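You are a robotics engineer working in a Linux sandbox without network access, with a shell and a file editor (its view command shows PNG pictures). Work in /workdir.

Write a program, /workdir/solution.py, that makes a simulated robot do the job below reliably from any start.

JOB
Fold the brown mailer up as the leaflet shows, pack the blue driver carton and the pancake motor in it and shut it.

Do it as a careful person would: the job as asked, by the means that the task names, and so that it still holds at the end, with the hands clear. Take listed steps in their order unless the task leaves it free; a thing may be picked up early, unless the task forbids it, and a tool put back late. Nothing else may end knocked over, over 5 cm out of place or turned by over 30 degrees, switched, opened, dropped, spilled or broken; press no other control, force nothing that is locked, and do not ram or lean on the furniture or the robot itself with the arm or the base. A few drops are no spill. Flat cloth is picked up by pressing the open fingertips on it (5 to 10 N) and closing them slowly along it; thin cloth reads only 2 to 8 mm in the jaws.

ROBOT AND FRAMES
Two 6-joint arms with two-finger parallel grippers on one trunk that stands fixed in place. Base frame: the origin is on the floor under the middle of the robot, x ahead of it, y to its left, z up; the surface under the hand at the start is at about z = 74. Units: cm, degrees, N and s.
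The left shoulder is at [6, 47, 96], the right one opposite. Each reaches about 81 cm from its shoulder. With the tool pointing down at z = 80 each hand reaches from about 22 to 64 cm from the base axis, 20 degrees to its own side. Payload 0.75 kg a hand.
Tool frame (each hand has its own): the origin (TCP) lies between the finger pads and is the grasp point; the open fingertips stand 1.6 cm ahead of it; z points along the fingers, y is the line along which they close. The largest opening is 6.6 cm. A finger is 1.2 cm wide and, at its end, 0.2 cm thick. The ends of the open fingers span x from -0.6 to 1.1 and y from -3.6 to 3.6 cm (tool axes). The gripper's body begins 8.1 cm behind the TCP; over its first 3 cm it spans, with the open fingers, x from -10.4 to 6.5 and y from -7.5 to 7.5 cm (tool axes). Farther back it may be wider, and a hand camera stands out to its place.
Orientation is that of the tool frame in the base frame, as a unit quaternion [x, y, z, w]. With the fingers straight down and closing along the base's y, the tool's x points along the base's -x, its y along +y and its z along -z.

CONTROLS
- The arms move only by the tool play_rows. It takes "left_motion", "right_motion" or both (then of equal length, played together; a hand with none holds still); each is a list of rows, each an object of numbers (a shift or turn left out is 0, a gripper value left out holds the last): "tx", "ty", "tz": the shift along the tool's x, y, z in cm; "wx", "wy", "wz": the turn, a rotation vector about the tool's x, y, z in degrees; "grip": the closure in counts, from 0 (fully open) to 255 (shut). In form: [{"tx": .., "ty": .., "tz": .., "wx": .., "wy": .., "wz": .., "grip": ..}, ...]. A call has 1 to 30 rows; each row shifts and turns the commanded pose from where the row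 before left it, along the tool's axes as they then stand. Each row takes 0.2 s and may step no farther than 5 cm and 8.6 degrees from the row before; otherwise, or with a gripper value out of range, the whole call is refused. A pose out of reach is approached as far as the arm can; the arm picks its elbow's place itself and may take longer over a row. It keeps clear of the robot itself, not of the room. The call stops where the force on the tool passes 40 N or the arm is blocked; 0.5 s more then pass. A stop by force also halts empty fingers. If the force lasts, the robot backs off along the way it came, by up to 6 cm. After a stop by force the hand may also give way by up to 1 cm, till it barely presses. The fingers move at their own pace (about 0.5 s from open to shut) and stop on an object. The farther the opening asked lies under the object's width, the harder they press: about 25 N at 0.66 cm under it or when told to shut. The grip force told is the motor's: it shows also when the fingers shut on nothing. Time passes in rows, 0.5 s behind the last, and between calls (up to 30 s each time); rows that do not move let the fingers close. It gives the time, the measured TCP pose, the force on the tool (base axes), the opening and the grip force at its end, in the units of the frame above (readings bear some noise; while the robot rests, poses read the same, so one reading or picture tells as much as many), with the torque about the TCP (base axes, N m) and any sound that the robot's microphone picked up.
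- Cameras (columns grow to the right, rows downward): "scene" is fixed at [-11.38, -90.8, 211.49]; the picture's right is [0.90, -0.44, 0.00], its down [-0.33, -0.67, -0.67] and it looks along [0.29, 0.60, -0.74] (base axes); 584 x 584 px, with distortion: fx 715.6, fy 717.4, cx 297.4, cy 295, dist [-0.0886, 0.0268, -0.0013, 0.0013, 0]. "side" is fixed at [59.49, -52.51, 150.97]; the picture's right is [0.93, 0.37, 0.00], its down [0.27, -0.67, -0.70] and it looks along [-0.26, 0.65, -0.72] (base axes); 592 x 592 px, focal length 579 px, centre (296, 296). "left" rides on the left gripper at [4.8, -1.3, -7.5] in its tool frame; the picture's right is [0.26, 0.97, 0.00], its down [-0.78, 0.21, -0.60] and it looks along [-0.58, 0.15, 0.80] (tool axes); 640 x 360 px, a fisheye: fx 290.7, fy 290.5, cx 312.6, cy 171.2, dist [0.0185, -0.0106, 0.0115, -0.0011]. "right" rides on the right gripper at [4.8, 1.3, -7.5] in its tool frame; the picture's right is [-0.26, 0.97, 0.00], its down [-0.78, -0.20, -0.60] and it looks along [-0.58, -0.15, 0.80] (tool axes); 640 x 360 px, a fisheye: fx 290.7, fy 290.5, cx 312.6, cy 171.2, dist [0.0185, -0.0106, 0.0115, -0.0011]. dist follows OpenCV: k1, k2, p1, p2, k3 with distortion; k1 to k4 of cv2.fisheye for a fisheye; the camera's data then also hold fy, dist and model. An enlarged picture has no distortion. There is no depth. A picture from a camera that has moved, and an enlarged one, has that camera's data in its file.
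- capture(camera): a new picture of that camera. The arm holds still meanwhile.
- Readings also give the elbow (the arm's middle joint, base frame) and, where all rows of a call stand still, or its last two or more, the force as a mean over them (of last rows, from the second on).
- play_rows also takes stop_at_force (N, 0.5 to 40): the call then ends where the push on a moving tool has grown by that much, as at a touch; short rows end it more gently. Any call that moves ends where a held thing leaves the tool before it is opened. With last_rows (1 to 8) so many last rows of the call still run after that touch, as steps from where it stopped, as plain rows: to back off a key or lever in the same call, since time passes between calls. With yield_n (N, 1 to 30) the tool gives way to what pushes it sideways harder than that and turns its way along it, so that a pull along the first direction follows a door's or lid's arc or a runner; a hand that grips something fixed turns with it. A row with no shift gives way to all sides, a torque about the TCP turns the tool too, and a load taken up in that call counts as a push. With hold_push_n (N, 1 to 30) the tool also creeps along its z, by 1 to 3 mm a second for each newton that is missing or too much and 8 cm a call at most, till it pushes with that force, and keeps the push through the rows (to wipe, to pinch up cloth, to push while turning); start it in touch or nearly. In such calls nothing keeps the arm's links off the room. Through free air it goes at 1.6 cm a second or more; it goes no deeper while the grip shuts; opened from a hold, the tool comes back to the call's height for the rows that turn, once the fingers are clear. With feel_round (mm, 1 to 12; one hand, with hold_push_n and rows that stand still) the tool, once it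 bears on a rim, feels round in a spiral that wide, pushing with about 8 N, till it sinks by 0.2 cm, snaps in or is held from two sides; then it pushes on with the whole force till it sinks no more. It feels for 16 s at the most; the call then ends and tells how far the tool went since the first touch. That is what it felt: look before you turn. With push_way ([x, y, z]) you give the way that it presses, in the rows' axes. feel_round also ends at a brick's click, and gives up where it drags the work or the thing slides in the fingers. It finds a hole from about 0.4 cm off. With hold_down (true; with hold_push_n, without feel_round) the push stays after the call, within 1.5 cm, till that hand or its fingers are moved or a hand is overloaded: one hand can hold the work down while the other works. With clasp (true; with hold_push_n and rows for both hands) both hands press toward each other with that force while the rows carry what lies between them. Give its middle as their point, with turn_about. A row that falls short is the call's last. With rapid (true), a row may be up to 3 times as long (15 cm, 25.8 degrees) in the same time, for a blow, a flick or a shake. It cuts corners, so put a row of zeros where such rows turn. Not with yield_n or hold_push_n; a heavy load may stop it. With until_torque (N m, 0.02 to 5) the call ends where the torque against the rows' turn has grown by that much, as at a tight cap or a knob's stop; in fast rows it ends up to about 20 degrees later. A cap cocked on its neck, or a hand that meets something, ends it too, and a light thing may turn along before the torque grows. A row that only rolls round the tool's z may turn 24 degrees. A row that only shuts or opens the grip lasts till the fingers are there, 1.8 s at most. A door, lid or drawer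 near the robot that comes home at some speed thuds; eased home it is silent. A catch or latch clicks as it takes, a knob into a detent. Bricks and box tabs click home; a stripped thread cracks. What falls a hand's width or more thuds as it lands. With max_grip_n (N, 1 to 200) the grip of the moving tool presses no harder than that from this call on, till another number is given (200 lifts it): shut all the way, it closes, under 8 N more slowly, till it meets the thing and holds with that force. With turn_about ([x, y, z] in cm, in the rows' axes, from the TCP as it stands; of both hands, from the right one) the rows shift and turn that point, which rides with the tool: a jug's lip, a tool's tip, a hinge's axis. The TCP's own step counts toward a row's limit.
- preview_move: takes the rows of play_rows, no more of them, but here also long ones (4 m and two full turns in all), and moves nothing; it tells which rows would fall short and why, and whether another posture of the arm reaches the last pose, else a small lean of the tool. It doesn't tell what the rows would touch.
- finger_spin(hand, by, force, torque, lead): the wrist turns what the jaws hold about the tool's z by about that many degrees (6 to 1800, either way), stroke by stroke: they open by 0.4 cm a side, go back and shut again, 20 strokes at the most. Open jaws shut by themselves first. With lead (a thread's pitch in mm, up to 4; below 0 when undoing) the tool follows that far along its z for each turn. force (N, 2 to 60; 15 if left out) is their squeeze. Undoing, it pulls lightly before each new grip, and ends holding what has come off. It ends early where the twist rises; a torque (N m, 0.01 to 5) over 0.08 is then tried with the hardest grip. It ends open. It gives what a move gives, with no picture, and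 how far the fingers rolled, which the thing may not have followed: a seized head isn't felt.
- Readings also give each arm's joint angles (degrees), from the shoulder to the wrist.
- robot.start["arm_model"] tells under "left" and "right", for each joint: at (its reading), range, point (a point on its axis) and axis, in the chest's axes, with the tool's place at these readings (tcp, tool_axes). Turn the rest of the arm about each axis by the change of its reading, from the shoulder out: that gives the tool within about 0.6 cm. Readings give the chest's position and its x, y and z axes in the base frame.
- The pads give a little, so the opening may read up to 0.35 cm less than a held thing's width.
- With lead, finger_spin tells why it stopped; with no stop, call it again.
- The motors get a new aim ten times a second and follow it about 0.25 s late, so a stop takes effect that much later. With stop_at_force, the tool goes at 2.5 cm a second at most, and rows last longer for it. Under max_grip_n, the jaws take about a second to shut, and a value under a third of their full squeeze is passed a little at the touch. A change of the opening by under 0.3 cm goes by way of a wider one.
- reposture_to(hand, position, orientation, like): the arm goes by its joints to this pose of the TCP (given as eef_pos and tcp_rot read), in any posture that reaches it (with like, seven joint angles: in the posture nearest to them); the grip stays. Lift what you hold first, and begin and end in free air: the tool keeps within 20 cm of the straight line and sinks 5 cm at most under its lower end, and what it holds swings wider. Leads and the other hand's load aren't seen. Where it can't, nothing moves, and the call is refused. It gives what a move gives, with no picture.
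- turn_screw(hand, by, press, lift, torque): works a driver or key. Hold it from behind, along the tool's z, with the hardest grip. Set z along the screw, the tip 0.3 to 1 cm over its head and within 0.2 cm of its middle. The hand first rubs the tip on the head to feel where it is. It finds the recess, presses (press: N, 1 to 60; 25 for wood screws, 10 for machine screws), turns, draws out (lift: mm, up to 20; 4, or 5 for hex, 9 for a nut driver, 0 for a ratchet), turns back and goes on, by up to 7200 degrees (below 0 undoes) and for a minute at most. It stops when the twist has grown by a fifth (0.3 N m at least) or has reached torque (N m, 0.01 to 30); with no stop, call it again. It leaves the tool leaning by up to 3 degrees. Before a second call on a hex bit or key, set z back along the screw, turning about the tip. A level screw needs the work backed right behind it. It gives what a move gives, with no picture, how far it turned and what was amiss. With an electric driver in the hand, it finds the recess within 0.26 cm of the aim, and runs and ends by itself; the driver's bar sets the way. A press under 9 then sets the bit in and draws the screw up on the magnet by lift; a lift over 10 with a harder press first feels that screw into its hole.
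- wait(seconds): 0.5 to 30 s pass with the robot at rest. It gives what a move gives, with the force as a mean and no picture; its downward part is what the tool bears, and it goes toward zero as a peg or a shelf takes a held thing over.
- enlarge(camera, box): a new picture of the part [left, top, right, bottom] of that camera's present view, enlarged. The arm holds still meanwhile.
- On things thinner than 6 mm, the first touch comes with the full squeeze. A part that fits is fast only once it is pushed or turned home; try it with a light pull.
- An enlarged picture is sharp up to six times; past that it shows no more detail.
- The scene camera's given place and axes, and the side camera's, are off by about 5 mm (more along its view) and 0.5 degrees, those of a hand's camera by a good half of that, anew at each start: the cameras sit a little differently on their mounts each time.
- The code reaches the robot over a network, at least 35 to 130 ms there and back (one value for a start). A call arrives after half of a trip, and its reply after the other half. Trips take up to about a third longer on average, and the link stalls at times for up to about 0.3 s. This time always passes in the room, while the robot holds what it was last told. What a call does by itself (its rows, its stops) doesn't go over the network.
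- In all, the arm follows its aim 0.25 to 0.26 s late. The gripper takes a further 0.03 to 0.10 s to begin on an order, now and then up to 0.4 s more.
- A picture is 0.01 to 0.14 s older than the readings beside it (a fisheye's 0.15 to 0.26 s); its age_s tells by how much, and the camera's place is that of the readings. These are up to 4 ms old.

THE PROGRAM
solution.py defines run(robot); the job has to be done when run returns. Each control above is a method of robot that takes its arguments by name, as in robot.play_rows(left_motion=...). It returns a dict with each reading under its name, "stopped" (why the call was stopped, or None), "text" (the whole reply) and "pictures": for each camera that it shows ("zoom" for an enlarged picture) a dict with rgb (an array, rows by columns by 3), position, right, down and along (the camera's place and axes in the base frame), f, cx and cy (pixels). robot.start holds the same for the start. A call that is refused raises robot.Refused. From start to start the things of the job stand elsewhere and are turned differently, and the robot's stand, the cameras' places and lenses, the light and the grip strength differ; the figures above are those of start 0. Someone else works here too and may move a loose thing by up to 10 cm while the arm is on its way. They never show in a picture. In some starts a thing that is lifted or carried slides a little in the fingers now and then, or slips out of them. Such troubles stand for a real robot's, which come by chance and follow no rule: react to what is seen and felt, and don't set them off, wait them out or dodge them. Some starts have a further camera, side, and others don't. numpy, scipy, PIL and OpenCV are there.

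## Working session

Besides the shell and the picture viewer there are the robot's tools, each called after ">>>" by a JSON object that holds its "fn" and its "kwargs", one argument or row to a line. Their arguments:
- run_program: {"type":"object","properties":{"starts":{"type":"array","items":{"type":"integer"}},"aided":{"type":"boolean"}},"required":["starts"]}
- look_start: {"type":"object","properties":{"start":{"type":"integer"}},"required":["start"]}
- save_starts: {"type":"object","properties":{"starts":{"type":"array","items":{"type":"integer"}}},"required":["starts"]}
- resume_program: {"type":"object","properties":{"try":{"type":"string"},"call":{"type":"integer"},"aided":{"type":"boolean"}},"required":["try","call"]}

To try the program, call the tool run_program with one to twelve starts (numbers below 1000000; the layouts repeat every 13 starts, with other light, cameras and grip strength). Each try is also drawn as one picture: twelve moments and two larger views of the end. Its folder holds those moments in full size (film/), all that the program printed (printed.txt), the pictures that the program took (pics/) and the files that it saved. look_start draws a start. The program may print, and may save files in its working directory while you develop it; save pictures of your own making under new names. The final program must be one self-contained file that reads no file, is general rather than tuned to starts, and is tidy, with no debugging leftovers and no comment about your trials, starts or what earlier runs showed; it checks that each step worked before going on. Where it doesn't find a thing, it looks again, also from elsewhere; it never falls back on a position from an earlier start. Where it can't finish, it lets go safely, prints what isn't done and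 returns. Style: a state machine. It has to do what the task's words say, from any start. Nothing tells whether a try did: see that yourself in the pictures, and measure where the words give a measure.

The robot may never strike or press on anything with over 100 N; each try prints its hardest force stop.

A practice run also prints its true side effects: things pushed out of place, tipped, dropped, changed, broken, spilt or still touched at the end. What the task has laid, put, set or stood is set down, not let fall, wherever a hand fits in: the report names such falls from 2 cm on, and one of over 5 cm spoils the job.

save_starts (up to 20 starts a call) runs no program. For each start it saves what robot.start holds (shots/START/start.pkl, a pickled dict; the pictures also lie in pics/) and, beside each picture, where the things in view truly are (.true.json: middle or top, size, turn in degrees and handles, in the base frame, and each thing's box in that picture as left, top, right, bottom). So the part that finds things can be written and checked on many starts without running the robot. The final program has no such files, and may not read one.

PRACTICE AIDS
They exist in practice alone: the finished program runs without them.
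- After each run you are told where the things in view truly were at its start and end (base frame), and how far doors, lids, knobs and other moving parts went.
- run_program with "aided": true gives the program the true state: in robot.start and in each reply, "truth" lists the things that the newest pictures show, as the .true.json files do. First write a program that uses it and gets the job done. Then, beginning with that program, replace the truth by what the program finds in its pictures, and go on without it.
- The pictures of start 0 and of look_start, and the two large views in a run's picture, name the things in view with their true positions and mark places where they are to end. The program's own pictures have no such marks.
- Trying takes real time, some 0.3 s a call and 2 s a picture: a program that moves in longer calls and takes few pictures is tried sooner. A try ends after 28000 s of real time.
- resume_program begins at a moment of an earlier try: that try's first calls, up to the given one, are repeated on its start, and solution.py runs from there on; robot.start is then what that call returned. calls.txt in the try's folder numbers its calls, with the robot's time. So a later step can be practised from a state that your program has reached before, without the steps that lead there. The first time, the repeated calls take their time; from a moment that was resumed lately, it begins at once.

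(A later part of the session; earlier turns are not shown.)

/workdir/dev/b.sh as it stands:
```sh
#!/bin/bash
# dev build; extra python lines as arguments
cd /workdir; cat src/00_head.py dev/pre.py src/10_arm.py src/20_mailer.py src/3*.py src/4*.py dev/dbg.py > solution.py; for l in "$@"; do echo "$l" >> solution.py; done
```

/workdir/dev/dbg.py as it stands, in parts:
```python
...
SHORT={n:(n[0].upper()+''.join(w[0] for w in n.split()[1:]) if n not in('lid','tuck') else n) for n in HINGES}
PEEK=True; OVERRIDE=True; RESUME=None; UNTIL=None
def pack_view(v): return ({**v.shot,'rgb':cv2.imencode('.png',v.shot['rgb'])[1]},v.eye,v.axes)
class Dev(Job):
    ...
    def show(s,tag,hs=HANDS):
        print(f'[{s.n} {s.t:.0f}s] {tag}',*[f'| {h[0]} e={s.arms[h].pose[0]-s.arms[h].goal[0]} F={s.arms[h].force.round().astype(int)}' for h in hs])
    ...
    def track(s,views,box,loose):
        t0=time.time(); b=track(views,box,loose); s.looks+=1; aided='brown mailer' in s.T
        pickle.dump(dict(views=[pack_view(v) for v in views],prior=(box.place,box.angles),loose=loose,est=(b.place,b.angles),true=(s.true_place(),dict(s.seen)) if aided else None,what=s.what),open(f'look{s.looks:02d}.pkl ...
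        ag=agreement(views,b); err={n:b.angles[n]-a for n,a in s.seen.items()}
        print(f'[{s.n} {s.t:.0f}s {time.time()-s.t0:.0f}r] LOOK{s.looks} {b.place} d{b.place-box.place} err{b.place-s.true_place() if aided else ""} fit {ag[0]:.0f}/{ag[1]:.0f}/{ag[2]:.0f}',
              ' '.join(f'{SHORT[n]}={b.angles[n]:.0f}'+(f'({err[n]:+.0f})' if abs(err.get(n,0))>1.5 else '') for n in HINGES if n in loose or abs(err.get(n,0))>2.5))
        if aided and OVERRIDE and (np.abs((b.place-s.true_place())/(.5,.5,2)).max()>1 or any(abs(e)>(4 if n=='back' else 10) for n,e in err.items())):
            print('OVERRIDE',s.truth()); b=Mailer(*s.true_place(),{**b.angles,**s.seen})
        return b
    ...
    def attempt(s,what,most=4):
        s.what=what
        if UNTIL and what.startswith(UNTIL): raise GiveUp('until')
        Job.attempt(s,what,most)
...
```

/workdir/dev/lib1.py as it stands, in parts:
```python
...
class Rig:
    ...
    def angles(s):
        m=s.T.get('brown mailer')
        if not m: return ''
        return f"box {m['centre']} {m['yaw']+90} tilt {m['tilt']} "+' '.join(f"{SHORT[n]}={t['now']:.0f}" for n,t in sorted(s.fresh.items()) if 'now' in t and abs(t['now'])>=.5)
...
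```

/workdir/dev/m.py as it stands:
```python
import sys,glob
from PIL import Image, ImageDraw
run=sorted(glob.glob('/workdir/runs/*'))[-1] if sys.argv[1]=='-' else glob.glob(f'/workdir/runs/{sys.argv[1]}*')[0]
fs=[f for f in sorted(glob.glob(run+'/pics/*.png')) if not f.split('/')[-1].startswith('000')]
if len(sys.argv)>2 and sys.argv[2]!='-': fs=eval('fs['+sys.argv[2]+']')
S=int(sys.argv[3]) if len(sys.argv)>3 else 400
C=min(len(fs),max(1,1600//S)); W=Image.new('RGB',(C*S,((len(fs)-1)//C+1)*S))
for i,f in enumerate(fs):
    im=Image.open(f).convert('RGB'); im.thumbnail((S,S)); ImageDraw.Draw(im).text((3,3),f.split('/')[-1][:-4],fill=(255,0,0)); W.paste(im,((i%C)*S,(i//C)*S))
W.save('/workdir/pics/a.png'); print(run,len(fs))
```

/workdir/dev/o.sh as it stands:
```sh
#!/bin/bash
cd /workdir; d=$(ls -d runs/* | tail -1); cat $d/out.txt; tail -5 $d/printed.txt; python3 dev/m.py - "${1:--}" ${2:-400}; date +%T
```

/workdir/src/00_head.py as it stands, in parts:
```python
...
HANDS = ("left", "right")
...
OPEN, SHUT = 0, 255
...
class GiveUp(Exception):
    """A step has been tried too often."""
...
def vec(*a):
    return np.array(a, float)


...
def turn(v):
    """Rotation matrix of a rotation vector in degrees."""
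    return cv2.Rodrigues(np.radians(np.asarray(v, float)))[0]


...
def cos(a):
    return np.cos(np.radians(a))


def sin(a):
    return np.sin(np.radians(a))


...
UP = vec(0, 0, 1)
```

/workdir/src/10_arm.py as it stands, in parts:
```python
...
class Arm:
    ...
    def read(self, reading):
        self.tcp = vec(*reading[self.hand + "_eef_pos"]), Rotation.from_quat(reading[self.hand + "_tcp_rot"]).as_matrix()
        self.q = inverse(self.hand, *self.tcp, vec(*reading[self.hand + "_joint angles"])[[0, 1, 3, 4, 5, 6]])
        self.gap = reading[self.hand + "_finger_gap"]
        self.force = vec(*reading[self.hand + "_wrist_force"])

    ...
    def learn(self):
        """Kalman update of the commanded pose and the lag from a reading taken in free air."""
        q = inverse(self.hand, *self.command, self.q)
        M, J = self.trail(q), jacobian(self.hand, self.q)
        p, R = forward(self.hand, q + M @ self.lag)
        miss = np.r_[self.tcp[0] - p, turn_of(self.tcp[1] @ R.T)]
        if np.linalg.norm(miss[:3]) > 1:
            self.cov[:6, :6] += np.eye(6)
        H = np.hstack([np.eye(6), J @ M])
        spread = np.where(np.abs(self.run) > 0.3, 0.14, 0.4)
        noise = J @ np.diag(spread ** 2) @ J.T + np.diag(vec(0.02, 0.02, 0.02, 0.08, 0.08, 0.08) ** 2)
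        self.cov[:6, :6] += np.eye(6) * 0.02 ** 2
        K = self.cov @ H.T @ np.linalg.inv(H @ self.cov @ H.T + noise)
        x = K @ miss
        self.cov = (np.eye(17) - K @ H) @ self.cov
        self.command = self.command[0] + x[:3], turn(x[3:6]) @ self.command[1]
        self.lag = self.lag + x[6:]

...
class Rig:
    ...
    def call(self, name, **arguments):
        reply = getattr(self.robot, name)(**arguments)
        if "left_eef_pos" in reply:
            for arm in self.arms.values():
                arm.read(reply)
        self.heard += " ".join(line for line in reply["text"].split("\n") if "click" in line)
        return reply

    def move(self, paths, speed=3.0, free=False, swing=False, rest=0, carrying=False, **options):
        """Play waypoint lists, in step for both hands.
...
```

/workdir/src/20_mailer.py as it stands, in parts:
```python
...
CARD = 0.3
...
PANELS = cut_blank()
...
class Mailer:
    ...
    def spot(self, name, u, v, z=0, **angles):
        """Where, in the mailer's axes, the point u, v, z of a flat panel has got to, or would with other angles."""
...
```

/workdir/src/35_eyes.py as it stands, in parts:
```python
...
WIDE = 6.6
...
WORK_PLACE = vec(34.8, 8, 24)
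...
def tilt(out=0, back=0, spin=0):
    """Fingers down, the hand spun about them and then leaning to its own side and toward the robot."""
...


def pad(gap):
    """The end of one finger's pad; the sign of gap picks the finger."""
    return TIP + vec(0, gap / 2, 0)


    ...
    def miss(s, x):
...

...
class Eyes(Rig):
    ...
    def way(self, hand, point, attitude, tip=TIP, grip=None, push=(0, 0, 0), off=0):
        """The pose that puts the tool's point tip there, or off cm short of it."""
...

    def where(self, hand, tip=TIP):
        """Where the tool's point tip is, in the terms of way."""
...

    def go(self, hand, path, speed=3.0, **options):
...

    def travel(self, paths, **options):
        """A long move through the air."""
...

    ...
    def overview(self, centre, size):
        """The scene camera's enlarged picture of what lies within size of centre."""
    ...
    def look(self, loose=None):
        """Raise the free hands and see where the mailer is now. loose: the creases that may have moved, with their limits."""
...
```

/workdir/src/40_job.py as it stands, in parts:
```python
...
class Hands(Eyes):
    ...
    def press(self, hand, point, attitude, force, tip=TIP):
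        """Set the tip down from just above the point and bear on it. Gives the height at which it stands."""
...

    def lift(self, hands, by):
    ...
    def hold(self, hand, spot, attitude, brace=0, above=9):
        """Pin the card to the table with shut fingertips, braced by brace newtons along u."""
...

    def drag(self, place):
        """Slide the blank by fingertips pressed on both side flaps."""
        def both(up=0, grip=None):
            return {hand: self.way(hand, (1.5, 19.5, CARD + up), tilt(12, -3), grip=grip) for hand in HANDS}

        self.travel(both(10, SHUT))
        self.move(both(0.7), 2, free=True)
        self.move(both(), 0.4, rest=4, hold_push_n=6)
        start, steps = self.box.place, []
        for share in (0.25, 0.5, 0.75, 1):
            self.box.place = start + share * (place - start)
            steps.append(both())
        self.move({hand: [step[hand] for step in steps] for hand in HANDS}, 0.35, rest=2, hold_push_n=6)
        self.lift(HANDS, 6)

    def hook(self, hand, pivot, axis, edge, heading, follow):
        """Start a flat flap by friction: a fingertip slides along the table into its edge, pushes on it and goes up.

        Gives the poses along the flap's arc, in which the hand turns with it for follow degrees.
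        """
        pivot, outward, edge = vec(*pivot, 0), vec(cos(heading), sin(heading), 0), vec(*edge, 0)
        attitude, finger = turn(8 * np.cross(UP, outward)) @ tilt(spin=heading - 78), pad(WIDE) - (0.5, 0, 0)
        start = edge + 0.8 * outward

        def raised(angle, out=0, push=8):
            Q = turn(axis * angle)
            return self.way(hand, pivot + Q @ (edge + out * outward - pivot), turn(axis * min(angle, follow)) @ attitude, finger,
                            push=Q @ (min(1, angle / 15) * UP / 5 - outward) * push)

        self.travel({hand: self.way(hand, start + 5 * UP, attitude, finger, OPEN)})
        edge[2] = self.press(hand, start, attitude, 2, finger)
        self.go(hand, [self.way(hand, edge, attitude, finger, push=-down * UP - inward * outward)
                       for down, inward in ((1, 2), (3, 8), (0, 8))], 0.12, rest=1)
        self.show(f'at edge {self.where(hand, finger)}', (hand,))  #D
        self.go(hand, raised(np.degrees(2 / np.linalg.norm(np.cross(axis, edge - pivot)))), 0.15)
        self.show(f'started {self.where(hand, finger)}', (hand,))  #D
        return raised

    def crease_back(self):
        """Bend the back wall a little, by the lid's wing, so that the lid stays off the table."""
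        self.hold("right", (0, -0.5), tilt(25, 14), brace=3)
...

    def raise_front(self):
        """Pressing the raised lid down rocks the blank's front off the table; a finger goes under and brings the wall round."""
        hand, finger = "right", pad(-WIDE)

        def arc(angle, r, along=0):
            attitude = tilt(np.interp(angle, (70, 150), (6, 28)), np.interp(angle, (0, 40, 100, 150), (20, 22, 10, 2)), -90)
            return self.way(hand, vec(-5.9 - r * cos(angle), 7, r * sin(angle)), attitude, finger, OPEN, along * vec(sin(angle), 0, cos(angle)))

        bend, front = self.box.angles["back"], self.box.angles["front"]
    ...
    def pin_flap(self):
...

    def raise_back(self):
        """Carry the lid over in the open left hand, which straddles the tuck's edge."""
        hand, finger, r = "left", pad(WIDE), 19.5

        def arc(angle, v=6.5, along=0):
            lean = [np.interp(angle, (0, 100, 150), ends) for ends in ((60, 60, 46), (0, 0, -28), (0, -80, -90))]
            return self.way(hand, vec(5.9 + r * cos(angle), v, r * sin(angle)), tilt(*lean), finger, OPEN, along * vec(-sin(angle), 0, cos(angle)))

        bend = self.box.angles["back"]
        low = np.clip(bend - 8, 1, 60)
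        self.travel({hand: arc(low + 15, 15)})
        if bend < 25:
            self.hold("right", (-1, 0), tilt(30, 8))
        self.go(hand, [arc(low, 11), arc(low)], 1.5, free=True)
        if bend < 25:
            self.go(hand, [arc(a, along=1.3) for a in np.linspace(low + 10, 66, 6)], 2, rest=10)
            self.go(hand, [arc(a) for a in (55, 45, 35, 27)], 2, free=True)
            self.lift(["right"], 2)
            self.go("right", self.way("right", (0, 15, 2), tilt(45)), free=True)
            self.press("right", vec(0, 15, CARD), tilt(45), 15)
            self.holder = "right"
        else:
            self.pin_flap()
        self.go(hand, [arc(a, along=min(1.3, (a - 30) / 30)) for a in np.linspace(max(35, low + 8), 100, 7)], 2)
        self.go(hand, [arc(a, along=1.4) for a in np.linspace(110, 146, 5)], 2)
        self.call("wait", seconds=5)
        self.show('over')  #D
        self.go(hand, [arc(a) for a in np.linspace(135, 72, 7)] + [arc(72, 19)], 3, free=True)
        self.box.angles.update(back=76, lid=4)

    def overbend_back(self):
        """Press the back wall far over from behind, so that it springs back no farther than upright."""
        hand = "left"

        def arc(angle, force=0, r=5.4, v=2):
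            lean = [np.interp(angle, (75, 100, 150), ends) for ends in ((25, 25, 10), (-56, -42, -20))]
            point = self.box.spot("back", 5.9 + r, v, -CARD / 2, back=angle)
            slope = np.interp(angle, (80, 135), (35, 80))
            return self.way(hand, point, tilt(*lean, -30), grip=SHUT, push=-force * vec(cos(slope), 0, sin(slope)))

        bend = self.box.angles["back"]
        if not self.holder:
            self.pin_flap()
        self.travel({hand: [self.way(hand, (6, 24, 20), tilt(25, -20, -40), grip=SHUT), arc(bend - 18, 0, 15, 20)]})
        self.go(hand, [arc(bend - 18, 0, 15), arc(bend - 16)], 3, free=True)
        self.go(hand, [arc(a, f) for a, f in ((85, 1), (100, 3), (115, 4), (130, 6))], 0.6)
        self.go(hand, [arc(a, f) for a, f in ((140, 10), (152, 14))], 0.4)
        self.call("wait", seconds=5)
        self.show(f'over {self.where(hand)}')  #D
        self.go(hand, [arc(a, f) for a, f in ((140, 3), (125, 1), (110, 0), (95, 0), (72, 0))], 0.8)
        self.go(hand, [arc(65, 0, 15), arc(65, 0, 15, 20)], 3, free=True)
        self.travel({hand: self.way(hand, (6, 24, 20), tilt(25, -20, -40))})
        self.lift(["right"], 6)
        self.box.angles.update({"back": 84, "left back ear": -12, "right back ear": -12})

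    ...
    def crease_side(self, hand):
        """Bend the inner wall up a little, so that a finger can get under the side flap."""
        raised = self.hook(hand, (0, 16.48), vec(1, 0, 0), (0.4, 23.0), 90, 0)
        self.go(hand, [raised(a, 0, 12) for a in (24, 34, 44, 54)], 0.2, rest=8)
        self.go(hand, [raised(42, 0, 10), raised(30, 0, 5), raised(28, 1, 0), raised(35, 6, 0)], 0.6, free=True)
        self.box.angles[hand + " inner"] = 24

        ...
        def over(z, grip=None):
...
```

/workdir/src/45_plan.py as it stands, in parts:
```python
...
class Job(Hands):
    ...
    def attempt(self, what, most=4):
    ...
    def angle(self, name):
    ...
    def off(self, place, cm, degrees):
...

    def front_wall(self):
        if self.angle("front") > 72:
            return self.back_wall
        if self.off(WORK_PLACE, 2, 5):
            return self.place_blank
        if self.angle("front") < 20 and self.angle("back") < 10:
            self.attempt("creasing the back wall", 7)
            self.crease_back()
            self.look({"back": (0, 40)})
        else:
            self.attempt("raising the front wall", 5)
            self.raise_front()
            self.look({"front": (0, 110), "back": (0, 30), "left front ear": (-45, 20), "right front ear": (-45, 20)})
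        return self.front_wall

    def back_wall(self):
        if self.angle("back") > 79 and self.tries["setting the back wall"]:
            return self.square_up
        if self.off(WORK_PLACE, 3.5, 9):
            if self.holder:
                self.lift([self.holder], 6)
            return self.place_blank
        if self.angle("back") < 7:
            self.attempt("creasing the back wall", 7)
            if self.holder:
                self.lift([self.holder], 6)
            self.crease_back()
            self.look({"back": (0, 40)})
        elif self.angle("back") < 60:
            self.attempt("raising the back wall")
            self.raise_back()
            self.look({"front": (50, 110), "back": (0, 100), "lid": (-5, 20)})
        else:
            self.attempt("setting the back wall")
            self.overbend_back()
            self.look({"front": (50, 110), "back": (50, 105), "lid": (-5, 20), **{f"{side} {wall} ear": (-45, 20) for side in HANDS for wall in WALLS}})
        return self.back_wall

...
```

```bash
cd /workdir && dev/o.sh 4: 400 | cut -c1-260
```

```text
[5 148s 10r] LOOK1 [35.25  8.41 24.27] d[-0.37 -0.09  0.85] err[-0.03 -0.08 -0.53] fit 605/689/9 F=-0 B=-0
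[8 158s] pressed [-0.01 -0.11  0.4 ] | l e=[ 0.04 -0.11  0.1 ] F=[-4  5 22]
STOP 17 stopped in row 4 (left hand): the force on the tool passed its limit at 40 N (the readings are from after the stop); the commanded pose is now the mea
xp: stopped in row 4 (left hand): the force on the tool passed its limit at 40 N (the readings are from after the stop)
--- getting over mishaps 1
astray ['right'] [array([-0.17,  0.02,  0.86])]
[23 184s 85r] LOOK2 [36.4   8.89 28.58] d[1.16 0.48 4.31] err[ 0.04 -0.12 -0.21] fit 464/809/40 F=1 B=1 lid=-1 tuck=105 Lfe=-0 Lbe=-1 Lo=2 Lt=-0 Li=109(+109) Lw=-3 Rfe=0 Rbe=-0 Ro=31(+31) Rt=4(+4) Ri=102(+102) Rw=-3
OVERRIDE [36.37  9.01 28.8 ] t0 
[26 204s] pressed [-0.1  -0.19  0.41] | l e=[ 0.   -0.21  0.1 ] F=[-4  5 21]
STOP 34 stopped in row 8 (left hand): the force on the tool passed its limit at 40 N (the readings are from after the stop); the commanded pose is now the mea
xp: stopped in row 8 (left hand): the force on the tool passed its limit at 40 N (the readings are from after the stop)
--- getting over mishaps 2
astray ['right'] [array([-0.02, -0.05,  0.9 ])]
[40 228s 169r] LOOK3 [36.6   8.98 29.19] d[ 0.24 -0.02  0.39] err[ 0.04 -0.03 -0.61] fit 611/694/11 F=1 B=0 lid=-0 tuck=-0 Lfe=-0 Lbe=0 Lo=1 Lt=-0 Li=-0 Lw=-0 Rfe=0 Rbe=1 Ro=0 Rt=-0 Ri=1 Rw=-0
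[43 245s] pressed [-0.07 -0.14  0.39] | l e=[ 0.   -0.15  0.09] F=[-3  6 20]
right 180 n 18 z0 0.11 at (0.26 0.02) (-0.06 0.02) (-0.06 0.02) (-0.13 0.00) (-1.03 0.05) 2:1.2/0.2
[72 289s] top [37.56  9.32 33.8 ] t0 Ri=87 Rt=3 | l e=[0.44 0.2  0.12] F=[ 0  6 20] | r e=[-1.9   2.36  1.38] F=[ 3 -1  6]
right 90 n 12 z0 0.03 at (0.59 -0.01) (0.58 -0.01) (0.56 -0.01) (0.58 -0.02) (0.55 -0.01) 2:-0.5/-0.2 8:-0.5/-0.5 15:-0.6/-0.2 22:-0.6/-0.2 30:-0.6/-0.3 38:-0.6/-0.2 46:-0.5/0.4 54:0.6/3.2
astray ['right'] [array([ 0.57, -0.4 , -0.  ])]
astray ['right'] [array([ 0.62, -0.37,  0.01])]
STOP 80 stopped in row 7 (right hand): the force on the tool passed its limit at 40 N (the readings are from after the stop) (hand on the other arm); the comm
xp: stopped in row 7 (right hand): the force on the tool passed its limit at 40 N (the readings are from after the stop) (hand on the other arm)
--- getting over mishaps 3
astray ['left', 'right'] [array([ 0.04, -0.04,  0.76]), array([-0.22, -0.09,  1.75])]
astray ['left', 'right'] [array([0.01, 0.14, 0.65]), array([-0.09, -0.22,  2.06])]
astray ['right'] [array([-0.14,  0.08, -1.7 ])]
[88 314s 348r] LOOK4 [37.46  9.25 33.6 ] d[0.86 0.26 4.41] err[ 0.   -0.08 -0.19] fit 560/678/17 F=0 B=0 lid=0 tuck=-0 Lfe=-0 Lbe=0 Lo=1 Lt=-0 Li=-0 Lw=0 Rfe=1 Rbe=1 Ro=12(+12) Rt=6(+5) Ri=8(-37) Rw=0
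OVERRIDE [37.46  9.32 33.8 ] t0 Ri=45
[91 332s] pressed [-0.16 -0.22  0.41] | l e=[-0.01 -0.27  0.11] F=[-3  1 18]
STOP 100 stopped in row 3 (left hand): the force on the tool passed its limit at 40 N (the readings are from after the stop); the commanded pose is now the mea
xp: stopped in row 3 (left hand): the force on the tool passed its limit at 40 N (the readings are from after the stop)
--- getting over mishaps 4
astray ['right'] [array([-0.41,  0.19,  0.99])]
astray ['right'] [array([-0.39,  0.18,  0.35])]
[107 357s 426r] LOOK5 [37.91  9.47 35.48] d[0.45 0.15 1.68] err[ 0.05 -0.06 -0.32] fit 600/684/11 F=0 B=-0 lid=0 tuck=-0 Lfe=-0 Lbe=0 Lo=1 Lt=-0 Li=-0 Lw=-0 Rfe=1 Rbe=1 Ro=-1 Rt=19(+18) Ri=27(-18) Rw=0
OVERRIDE [37.86  9.53 35.8 ] t0 Ri=44
[110 375s] pressed [-0.05 -0.17  0.4 ] | l e=[ 0.05 -0.16  0.1 ] F=[-4  7 22]
STOP 119 stopped in row 3 (left hand): the force on the tool passed its limit at 40 N (the readings are from after the stop); the commanded pose is now the mea
xp: stopped in row 3 (left hand): the force on the tool passed its limit at 40 N (the readings are from after the stop)
--- getting over mishaps 5
astray ['right'] [array([-0.51,  0.19,  0.88])]
[125 399s 499r] LOOK6 [38.34  9.88 37.75] d[0.48 0.35 1.95] err[-0.02 -0.06 -0.05] fit 581/676/16 F=0 B=0 lid=0 tuck=-0 Lfe=-0 Lbe=0 Lo=1 Lt=-0 Li=-1 Lw=-0 Rfe=1 Rbe=1 Ro=4(+3) Rt=12(+12) Ri=16(-28) Rw=0
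OVERRIDE [38.36  9.94 37.8 ] t0 Ri=44
[128 416s] pressed [-0.01 -0.1   0.41] | l e=[ 0.06 -0.08  0.11] F=[-4  5 20]
STOP 137 stopped in row 4 (left hand): the force on the tool passed its limit at 40 N (the readings are from after the stop); the commanded pose is now the mea
xp: stopped in row 4 (left hand): the force on the tool passed its limit at 40 N (the readings are from after the stop)
--- getting over mishaps 6
astray ['right'] [array([-0.46,  0.39,  0.93])]
[143 440s 575r] LOOK7 [38.81 10.2  40.12] d[0.46 0.27 2.32] err[ 0.06 -0.04 -0.68] fit 522/706/14 F=0 B=-0 lid=0 tuck=-0 Lfe=0 Lbe=0 Lo=1 Lt=-0 Li=-0 Lw=0 Rfe=1 Rbe=0 Ro=18(+18) Rt=2(+2) Ri=86(+42) Rw=-0
OVERRIDE [38.75 10.24 40.8 ] t0 Ri=44
[146 458s] pressed [ 0.  -0.1  0.4] | l e=[ 0.08 -0.08  0.1 ] F=[-6  2 18]
STOP 155 stopped in row 3 (left hand): the force on the tool passed its limit at 40 N (the readings are from after the stop); the commanded pose is now the mea
xp: stopped in row 3 (left hand): the force on the tool passed its limit at 40 N (the readings are from after the stop)
--- getting over mishaps 7
astray ['right'] [array([-0.3 ,  0.2 ,  0.94])]
[161 482s 654r] LOOK8 [39.17 10.53 41.93] d[0.42 0.29 1.13] err[ 0.03 -0.02  0.13] fit 528/633/26 F=0 B=-0 lid=0 tuck=-0 Lfe=0 Lbe=1 Lo=1 Lt=-0 Li=-0 Lw=0 Rfe=0 Rbe=0 Ro=-1 Rt=15(+14) Ri=30(-13) Rw=0
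OVERRIDE [39.15 10.55 41.8 ] t0 Ri=43
[164 501s] pressed [-0.09 -0.15  0.4 ] | l e=[ 0.05 -0.17  0.1 ] F=[-7  7 21]
right 180 n 18 z0 0.09 at (0.12 0.01) (-0.02 0.01) (-0.02 0.01) (-0.14 0.01) (-0.69 0.09) 2:0.9/0.4 8:0.9/0.4 15:0.9/0.7 22:0.8/0.7 30:0.9/1.4 38:1.1/1.2
astray ['right'] [array([-0.53, -0.61, -2.02])]
astray ['right'] [array([0.3 , 0.08, 1.76])]
   NOTE 185 right hand out of reach, approached as far as the arm can: row 1 (row 1: joint 2 at its end (1 is at the shoulder); short by 1.7 cm and 2.0 degrees)
astray ['right'] [array([0.31, 0.07, 1.69])]
   NOTE 186 right hand out of reach, approached as far as the arm can: row 1 (row 1: joint 2 at its end (1 is at the shoulder); short by 0.8 cm and 1.0 degrees)
   NOTE 187 right hand out of reach, approached as far as the arm can: row 1 (row 1: joint 2 at its end (1 is at the shoulder); short by 0.7 cm and 1.0 degrees)
right 90 n 12 z0 1.41 at (-1.42 1.58) (-4.56 2.32) (-2.67 1.55) (-5.34 2.19) (-5.68 2.44) 2:5.5/3.0
astray ['right'] [array([-0.34,  0.12,  1.65])]
astray ['right'] [array([0.33, 0.25, 2.09])]
   NOTE 196 right hand out of reach, approached as far as the arm can: row 1 (row 1: joint 2 at its end (1 is at the shoulder); short by 1.6 cm and 2.0 degrees)
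   NOTE 197 right hand out of reach, approached as far as the arm can: row 1 (row 1: joint 2 at its end (1 is at the shoulder); short by 0.4 cm and 1.0 degrees)
astray ['right'] [array([ 0.56,  0.33, -4.35])]
   NOTE 198 right hand out of reach, approached as far as the arm can: row 1 (row 1: joint 2 at its end (1 is at the shoulder); short by 0.4 cm and 0.0 degrees)
astray ['right'] [array([-0.01, -0.09, -2.19])]
   NOTE 199 right hand out of reach, approached as far as the arm can: row 1 (row 1: joint 2 at its end (1 is at the shoulder); short by 1.0 cm and 0.0 degrees)
astray ['right'] [array([ 0.48, -0.63, -1.25])]
astray ['right'] [array([ 0.55, -0.58, -1.23])]
astray ['right'] [array([1.11, 0.69, 3.85])]
astray ['right'] [array([0.6 , 0.9 , 3.01])]
   NOTE 206 right hand out of reach, approached as far as the arm can: row 1 (row 1: joint 2 at its end (1 is at the shoulder); short by 2.9 cm and 4.0 degrees)
   NOTE 207 right hand out of reach, approached as far as the arm can: row 1 (row 1: joint 2 at its end (1 is at the shoulder); short by 2.2 cm and 3.0 degrees)
[207 575s] pressed [ 0.71 -0.96  3.8 ] | r e=[0.2  0.72 3.47] F=[ -8 -18  27]
STOP 209 stopped in row 4 (right hand): the force on the tool passed its limit at 40 N (the readings are from after the stop); the commanded pose is now the me
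xp: stopped in row 4 (right hand): the force on the tool passed its limit at 40 N (the readings are from after the stop)
--- getting over mishaps 8
astray ['left', 'right'] [array([ 0.54, -0.04,  0.15]), array([ 0.4 , -0.42,  0.98])]
astray ['left'] [array([ 0.28, -0.04,  0.52])]
astray ['right'] [array([-0.13,  0.19, -1.41])]
astray ['right'] [array([-0.06, -0.07,  1.43])]
[218 590s 854r] LOOK9 [39.7  10.66 45.  ] d[0.56 0.11 3.2 ] err[-0.04 -0.2  -0.8 ] fit 414/633/24 F=5(-6) B=0 lid=-0 tuck=0 Lfe=2 Lbe=-1 Lo=3(+2) Lt=-2(-2) Li=-3(-3) Lw=0 Rfe=3(+3) Rbe=1 Ro=28(+28) Rt=1 Ri=85(+40) Rw=-0
OVERRIDE [39.74 10.85 45.8 ] t0 Ri=45 F=11
[221 612s] pressed [-0.25 -0.13  0.41] | l e=[-0.08 -0.25  0.1 ] F=[-3  2 17]
right 180 n 18 z0 0.10 at (-0.10 -0.01) (-0.32 0.02) (-0.31 -0.01) (-0.38 0.00) (-0.77 0.19) 2:1.1/1.1
astray ['right'] [array([-0.88, -0.7 , -1.78])]
astray ['right'] [array([0.22, 0.16, 1.61])]
   NOTE 237 right hand out of reach, approached as far as the arm can: row 1 (row 1: joint 2 at its end (1 is at the shoulder); short by 1.5 cm and 2.0 degrees)
astray ['right'] [array([0.2 , 0.17, 1.59])]
   NOTE 238 right hand out of reach, approached as far as the arm can: row 1 (row 1: joint 2 at its end (1 is at the shoulder); short by 0.8 cm and 1.0 degrees)
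   NOTE 239 right hand out of reach, approached as far as the arm can: row 1 (row 1: joint 2 at its end (1 is at the shoulder); short by 0.6 cm and 1.0 degrees)
right 90 n 12 z0 1.48 at (-2.81 1.42) (-4.84 1.95) (-2.99 1.08) (-5.41 1.58) (-5.98 1.79) 2:5.2/2.3
astray ['right'] [array([0.16, 0.48, 2.24])]
   NOTE 248 right hand out of reach, approached as far as the arm can: row 1 (row 1: joint 2 at its end (1 is at the shoulder); short by 1.0 cm and 1.0 degrees)
astray ['right'] [array([0.1 , 0.18, 1.59])]
   NOTE 250 right hand out of reach, approached as far as the arm can: row 1 (row 1: joint 2 at its end (1 is at the shoulder); short by 0.8 cm and 0.0 degrees)
astray ['right'] [array([ 0.22,  0.15, -5.31])]
astray ['right'] [array([ 0.01, -0.13, -1.65])]
astray ['right'] [array([ 0.03, -0.71, -1.69])]
   NOTE 255 right hand out of reach, approached as far as the arm can: row 1 (row 1: joint 2 at its end (1 is at the shoulder); short by 0.7 cm and 1.0 degrees)
astray ['right'] [array([ 0.48, -0.5 , -0.54])]
   NOTE 257 right hand out of reach, approached as far as the arm can: row 3 (row 3: joint 2 at its end (1 is at the shoulder); short by 2.0 cm and 1.0 degrees)
astray ['right'] [array([ 0.47, -0.11,  4.4 ])]
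   NOTE 258 right hand out of reach, approached as far as the arm can: row 1 (row 1: joint 2 at its end (1 is at the shoulder); short by 2.1 cm and 1.0 degrees)
astray ['right'] [array([0.63, 0.13, 4.08])]
   NOTE 259 right hand out of reach, approached as far as the arm can: row 1 (row 1: joint 2 at its end (1 is at the shoulder); short by 3.0 cm and 2.0 degrees)
   NOTE 260 right hand out of reach, approached as far as the arm can: row 1 (row 1: joint 2 at its end (1 is at the shoulder); short by 3.2 cm and 3.0 degrees)
[260 694s] pressed [ 0.34 -0.3   4.83] | r e=[0.51 0.25 4.5 ] F=[ 6  1 16]
left 90 n 12 z0 0.07 at (-0.38 0.11) (-0.94 0.20) (-0.65 -0.03) (-0.95 0.04) (-1.31 0.12) 2:1.6/0.7
   NOTE 271 left hand out of reach, approached as far as the arm can: row 2 (row 2: the arm would meet the robot's body; short by 0.3 cm and 0.0 degrees)
astray ['left'] [array([ 0.49, -0.6 ,  0.13])]
   NOTE 272 left hand out of reach, approached as far as the arm can: row 1 (row 1: the arm would meet the robot's body; short by 0.7 cm and 1.0 degrees)
astray ['left'] [array([ 0.39, -0.54,  0.12])]
   NOTE 273 left hand out of reach, approached as far as the arm can: row 1 (row 1: the arm would meet the robot's body; short by 0.7 cm and 1.0 degrees)
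   NOTE 274 left hand out of reach, approached as far as the arm can: row 1 (row 1: the arm would meet the robot's body; short by 0.7 cm and 1.0 degrees)
astray ['left'] [array([ 0.38, -0.53, -5.87])]
left 19.5 n 7 z0 -0.00 at (-1.47 0.01) (-1.65 0.01) (-2.31 -0.01) (-2.33 -0.00) (-2.08 0.01) 1:1.9/-0.0
astray ['right'] [array([-1.73,  0.67,  4.71])]
astray ['right'] [array([-0.17,  0.55,  2.44])]
astray ['right'] [array([ 0.03, -0.33, -3.71])]
astray ['right'] [array([ 0.08, -0.12, -0.57])]
[295 741s 1093r] LOOK10 [40.55  7.88 48.89] d[ 0.8  -2.98  3.09] err[ 0.06 -0.09  0.09] fit 493/607/26 F=12 B=0 lid=-0 Li=-0 Ri=46
[40.48  7.96 48.8 ] t0 Ri=45 F=13
GAVE UP x 741.0 1093
/workdir/runs/091_start8 29
03:18:22
```

```bash
cd /workdir && python3 - <<'E'
s=open('src/40_job.py').read()
a=s.index('    def drag(self, place):'); b=s.index('    def raise_front(self):')
s=s[:a]+'''    def drag(self, place):
        """Slide the blank by fingertips pressed on both side flaps."""
        def both(*spots):
            return {hand: [self.way(hand, spot[hand], tilt(12, -3), grip=SHUT) for spot in spots] for hand in HANDS}

        def above(z):
            return dict.fromkeys(HANDS, vec(1.5, 19.5, CARD + z))

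        self.travel(both(above(10)))
        self.move(both(above(0.7)), 2, free=True)
        self.move(both(above(0)), 0.4, rest=4, hold_push_n=6)
        stuck = {hand: vec(*self.where(hand)[:2], CARD) for hand in HANDS}
        start, steps = self.box.place, []
        for share in (0.25, 0.5, 0.75, 1):
            self.box.place = start + share * (place - start)
            steps.append(both(stuck))
        self.move({hand: [step[hand][0] for step in steps] for hand in HANDS}, 0.35, rest=2, hold_push_n=6)
        beyond = {hand: stuck[hand] + np.clip(stuck[hand] - self.where(hand), -1.5, 1.5) * (1, 1, 0) for hand in HANDS}
        self.show(f'dragged {beyond["left"]-stuck["left"]} {beyond["right"]-stuck["right"]}')  #D
        self.move(both(beyond, beyond, beyond, stuck), 0.2, hold_push_n=6)
        self.lift(HANDS, 6)

    def hook(self, hand, pivot, axis, edge, heading, follow, force):
        """Start a flat flap by friction: a fingertip slides along the table into its edge, pushes on it and goes up.

        Gives the poses along the flap's arc, in which the hand turns with it for follow degrees.
        """
        pivot, outward, edge = vec(*pivot, 0), vec(cos(heading), sin(heading), 0), vec(*edge, 0)
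        attitude, finger = turn(8 * np.cross(UP, outward)) @ tilt(spin=heading - 88), pad(WIDE)
        start = edge + 0.9 * outward

        def raised(angle, push, out=0):
            Q = turn(axis * angle)
            return self.way(hand, pivot + Q @ (edge + out * outward - pivot), turn(axis * min(angle, follow)) @ attitude, finger,
                            push=Q @ (min(1, angle / 15) * UP / 5 - outward) * push)

        self.travel({hand: self.way(hand, start + 5 * UP, attitude, finger, OPEN)})
        edge[2] = self.press(hand, start, attitude, 3, finger)
        self.go(hand, [self.way(hand, edge, attitude, finger, push=-down * UP - inward * outward)
                       for down, inward in ((4, 5), (4, 9), (12, 4), (7, force), (0, force))], 0.2)
        self.show(f'at edge {self.where(hand, finger)}', (hand,))  #D
        edge[:2] += outward[:2] * np.clip((self.where(hand, finger) - edge) @ outward, -0.3, 0.6)
        self.go(hand, raised(np.degrees(2 / np.linalg.norm(np.cross(axis, edge - pivot))), force), 0.25)
        self.show(f'started {self.where(hand, finger)}', (hand,))  #D
        return raised

    def crease_back(self):
        """Bend the back wall a little, by the lid's wing, so that the lid stays off the table."""
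        self.hold("right", (0, -0.5), tilt(25, 14), brace=3)
        raised = self.hook("left", (5.9, 0), PANELS["back"].axis, (22.65, 9.9), 19.5, 90, 8)
        self.go("left", [raised(a, 7) for a in (12, 18, 24, 29, 33)], 0.6, rest=12)
        self.show('top', ("left",))  #D
        self.go("left", [raised(24, 4), raised(14, 2), raised(10, 0, 1), raised(24, 0, 2)], 1.5, free=True)
        self.lift(["right"], 8)
        self.box.angles["back"] = 6

    def under_lid(self, angle, v=6.5, along=0):
        """The open left hand straddling the tuck's edge, on its way round the back wall's crease."""
        lean = [np.interp(angle, (0, 100, 150), ends) for ends in ((60, 60, 46), (0, 0, -28), (0, -80, -90))]
        point = vec(5.9 + 19.5 * cos(angle), v, 19.5 * sin(angle))
        return self.way("left", point, tilt(*lean), pad(WIDE), OPEN, along * vec(-sin(angle), 0, cos(angle)))

    def lift_lid(self, top):
        """Bend the back wall by the lid from below, while the other hand pins the floor."""
        low = max(1.2, self.box.angles["back"] - 8)
        self.travel({"left": self.under_lid(low + 15, 15)})
        self.hold("right", (-1, 0), tilt(30, 8))
        self.go("left", [self.under_lid(low, 11), self.under_lid(low)], 1.5, free=True)
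        self.go("left", [self.under_lid(a, along=1.3) for a in np.linspace(low + 10, top, 6)], 2, rest=10)
        self.go("left", [self.under_lid(a) for a in np.linspace(top - 10, 0.75 * top - 23, 4)], 2, free=True)
        self.box.angles["back"] = 0.65 * (top - 27)

    def deepen_back(self):
        self.lift_lid(51)
        self.go("left", [self.under_lid(10), self.under_lid(10, 13)], 2, free=True)
        self.lift(HANDS, 8)

'''+s[b:]
a=s.index('    def raise_back(self):'); b=s.index('    def overbend_back(self):')
s=s[:a]+'''    def raise_back(self):
        """Carry the lid over. The holding hand has to make room for it on the way."""
        hand, arc, bend = "left", self.under_lid, self.box.angles["back"]
        if bend < 25:
            self.lift_lid(66)
            self.lift(["right"], 2)
            self.go("right", self.way("right", (0, 15, 2), tilt(45)), free=True)
            self.press("right", vec(0, 15, CARD), tilt(45), 15)
            self.holder = "right"
        else:
            self.travel({hand: arc(bend + 7, 15)})
            self.go(hand, [arc(bend - 8, 11), arc(bend - 8)], 1.5, free=True)
            self.pin_flap()
        self.go(hand, [arc(a, along=min(1.3, (a - 30) / 30)) for a in np.linspace(max(35, bend), 100, 7)], 2)
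        self.go(hand, [arc(a, along=1.4) for a in np.linspace(110, 146, 5)], 2)
        self.call("wait", seconds=5)
        self.show('over')  #D
        self.go(hand, [arc(a) for a in np.linspace(135, 72, 7)] + [arc(72, 19)], 3, free=True)
        self.box.angles.update(back=76, lid=4)

'''+s[b:]
a=s.index('        raised = self.hook(hand, (0, 16.48)'); b=s.index('        self.box.angles[hand + " inner"] = 24')
s=s[:a]+'''        raised = self.hook(hand, (0, 16.48), vec(1, 0, 0), (0.4, 23.0), 90, 0, 12)
        self.go(hand, [raised(24, 12), raised(34, 12), raised(44, 11), raised(53, 10)], 0.25, rest=8)
        self.show('top', (hand,))  #D
        self.go(hand, [raised(42, 8), raised(30, 4), raised(28, 0, 1), raised(35, 0, 6)], 0.6, free=True)
'''+s[b:]
open('src/40_job.py','w').write(s)

s=open('src/45_plan.py').read()
a=s.index('    def front_wall(self):'); b=s.index('        elif self.angle("back") < 60:')
s=s[:a]+'''    def start_back(self, least):
        """Bring the back wall a step nearer to this angle. Tells whether there was anything to do."""
        if self.angle("back") >= least:
            return False
        if self.holder:
            self.lift([self.holder], 6)
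        if self.box.spot("tuck", 25.4, 8)[2] < 1.1:
            self.attempt("creasing the back wall", 7)
            self.crease_back()
        else:
            self.attempt("deepening the back wall's crease")
            self.deepen_back()
        self.look({"back": (0, 40), "lid": (-5, 25)})
        return True

    def front_wall(self):
        if self.angle("front") > 72:
            return self.back_wall
        if self.off(WORK_PLACE, 2, 5):
            return self.place_blank
        if self.angle("front") > 20 or not self.start_back(10):
            self.attempt("raising the front wall", 5)
            self.raise_front()
            self.look({"front": (0, 110), "back": (0, 30), "left front ear": (-45, 20), "right front ear": (-45, 20)})
        return self.front_wall

    def back_wall(self):
        if self.angle("back") > 79 and self.tries["setting the back wall"]:
            return self.square_up
        if self.off(WORK_PLACE, 3.5, 9):
            if self.holder:
                self.lift([self.holder], 6)
            return self.place_blank
        if self.start_back(4):
            pass
'''+s[b:]
open('src/45_plan.py','w').write(s)

s=open('src/10_arm.py').read()
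s=s.replace("""        if np.linalg.norm(miss[:3]) > 1:
            self.cov[:6, :6] += np.eye(6)
""","""        if np.linalg.norm(miss[:3]) > 0.8:
            self.cov[:6, :6] += np.eye(6) * miss @ miss
""")
open('src/10_arm.py','w').write(s)

s=open('dev/dbg.py').read()
s=s.replace("""        t0=time.time(); b=track(views,box,loose); s.looks+=1; aided='brown mailer' in s.T
""","""        t0=time.time(); b=track(views,box,loose); s.looks+=1; aided='brown mailer' in s.T
        if aided and not {'lid','back','tuck'}<=set(s.seen) and s.tries['creasing the back wall']: s.overview(s.box.point(*s.box.spot('lid',21,0)),9)
""")
s=s.replace("UNTIL=None","UNTIL=None; STRICT=False")
s=s.replace("        if UNTIL and","        if STRICT and what.startswith('getting over'): raise GiveUp('strict')\n        if UNTIL and")
open('dev/dbg.py','w').write(s)
E
grep -n "miss @ miss" src/10_arm.py; sed -i 's/np.eye(6) \* miss @ miss/np.eye(6) * (miss @ miss)/' src/10_arm.py; dev/b.sh "UNTIL='setting the back'"; timeout 200 python3 dev/mock.py | grep -v '^\[' | cut -c1-200
```

```text
154:            self.cov[:6, :6] += np.eye(6) * miss @ miss
--- finding the mailer 1
--- moving the pancake motor aside 1
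hover pancake motor [ 35. -22.   0.] [ 35. -22.   0.]
--- moving the driver carton aside 1
hover driver carton [ 35.  35. -20.] [ 35.  35. -20.]
--- placing the blank 1
--- creasing the back wall 1
--- deepening the back wall's crease 1
42 deepen_back:1047/lift_lid:1041 [  9  46  98  97  47 -49] l fingers-table 0.8
--- raising the front wall 1
48 front_wall:1474/raise_front:1062 [36 33 92  5 39 57] [ 69  31 104 -22  28 -27] r rail-stand 0.0
51 front_wall:1474/raise_front:1066 [ 65  38  95 -18  29 -34] r rail-stand 0.1
53 front_wall:1474/raise_front:1069 [ 39  33 106  75  30  -1] l -jointstep -16.5
--- raising the back wall 1
GAVE UP until 213.1 36
time 213 calls 77
```

```bash
cd /workdir && dev/b.sh STRICT=True
```

```text
(no output)
```

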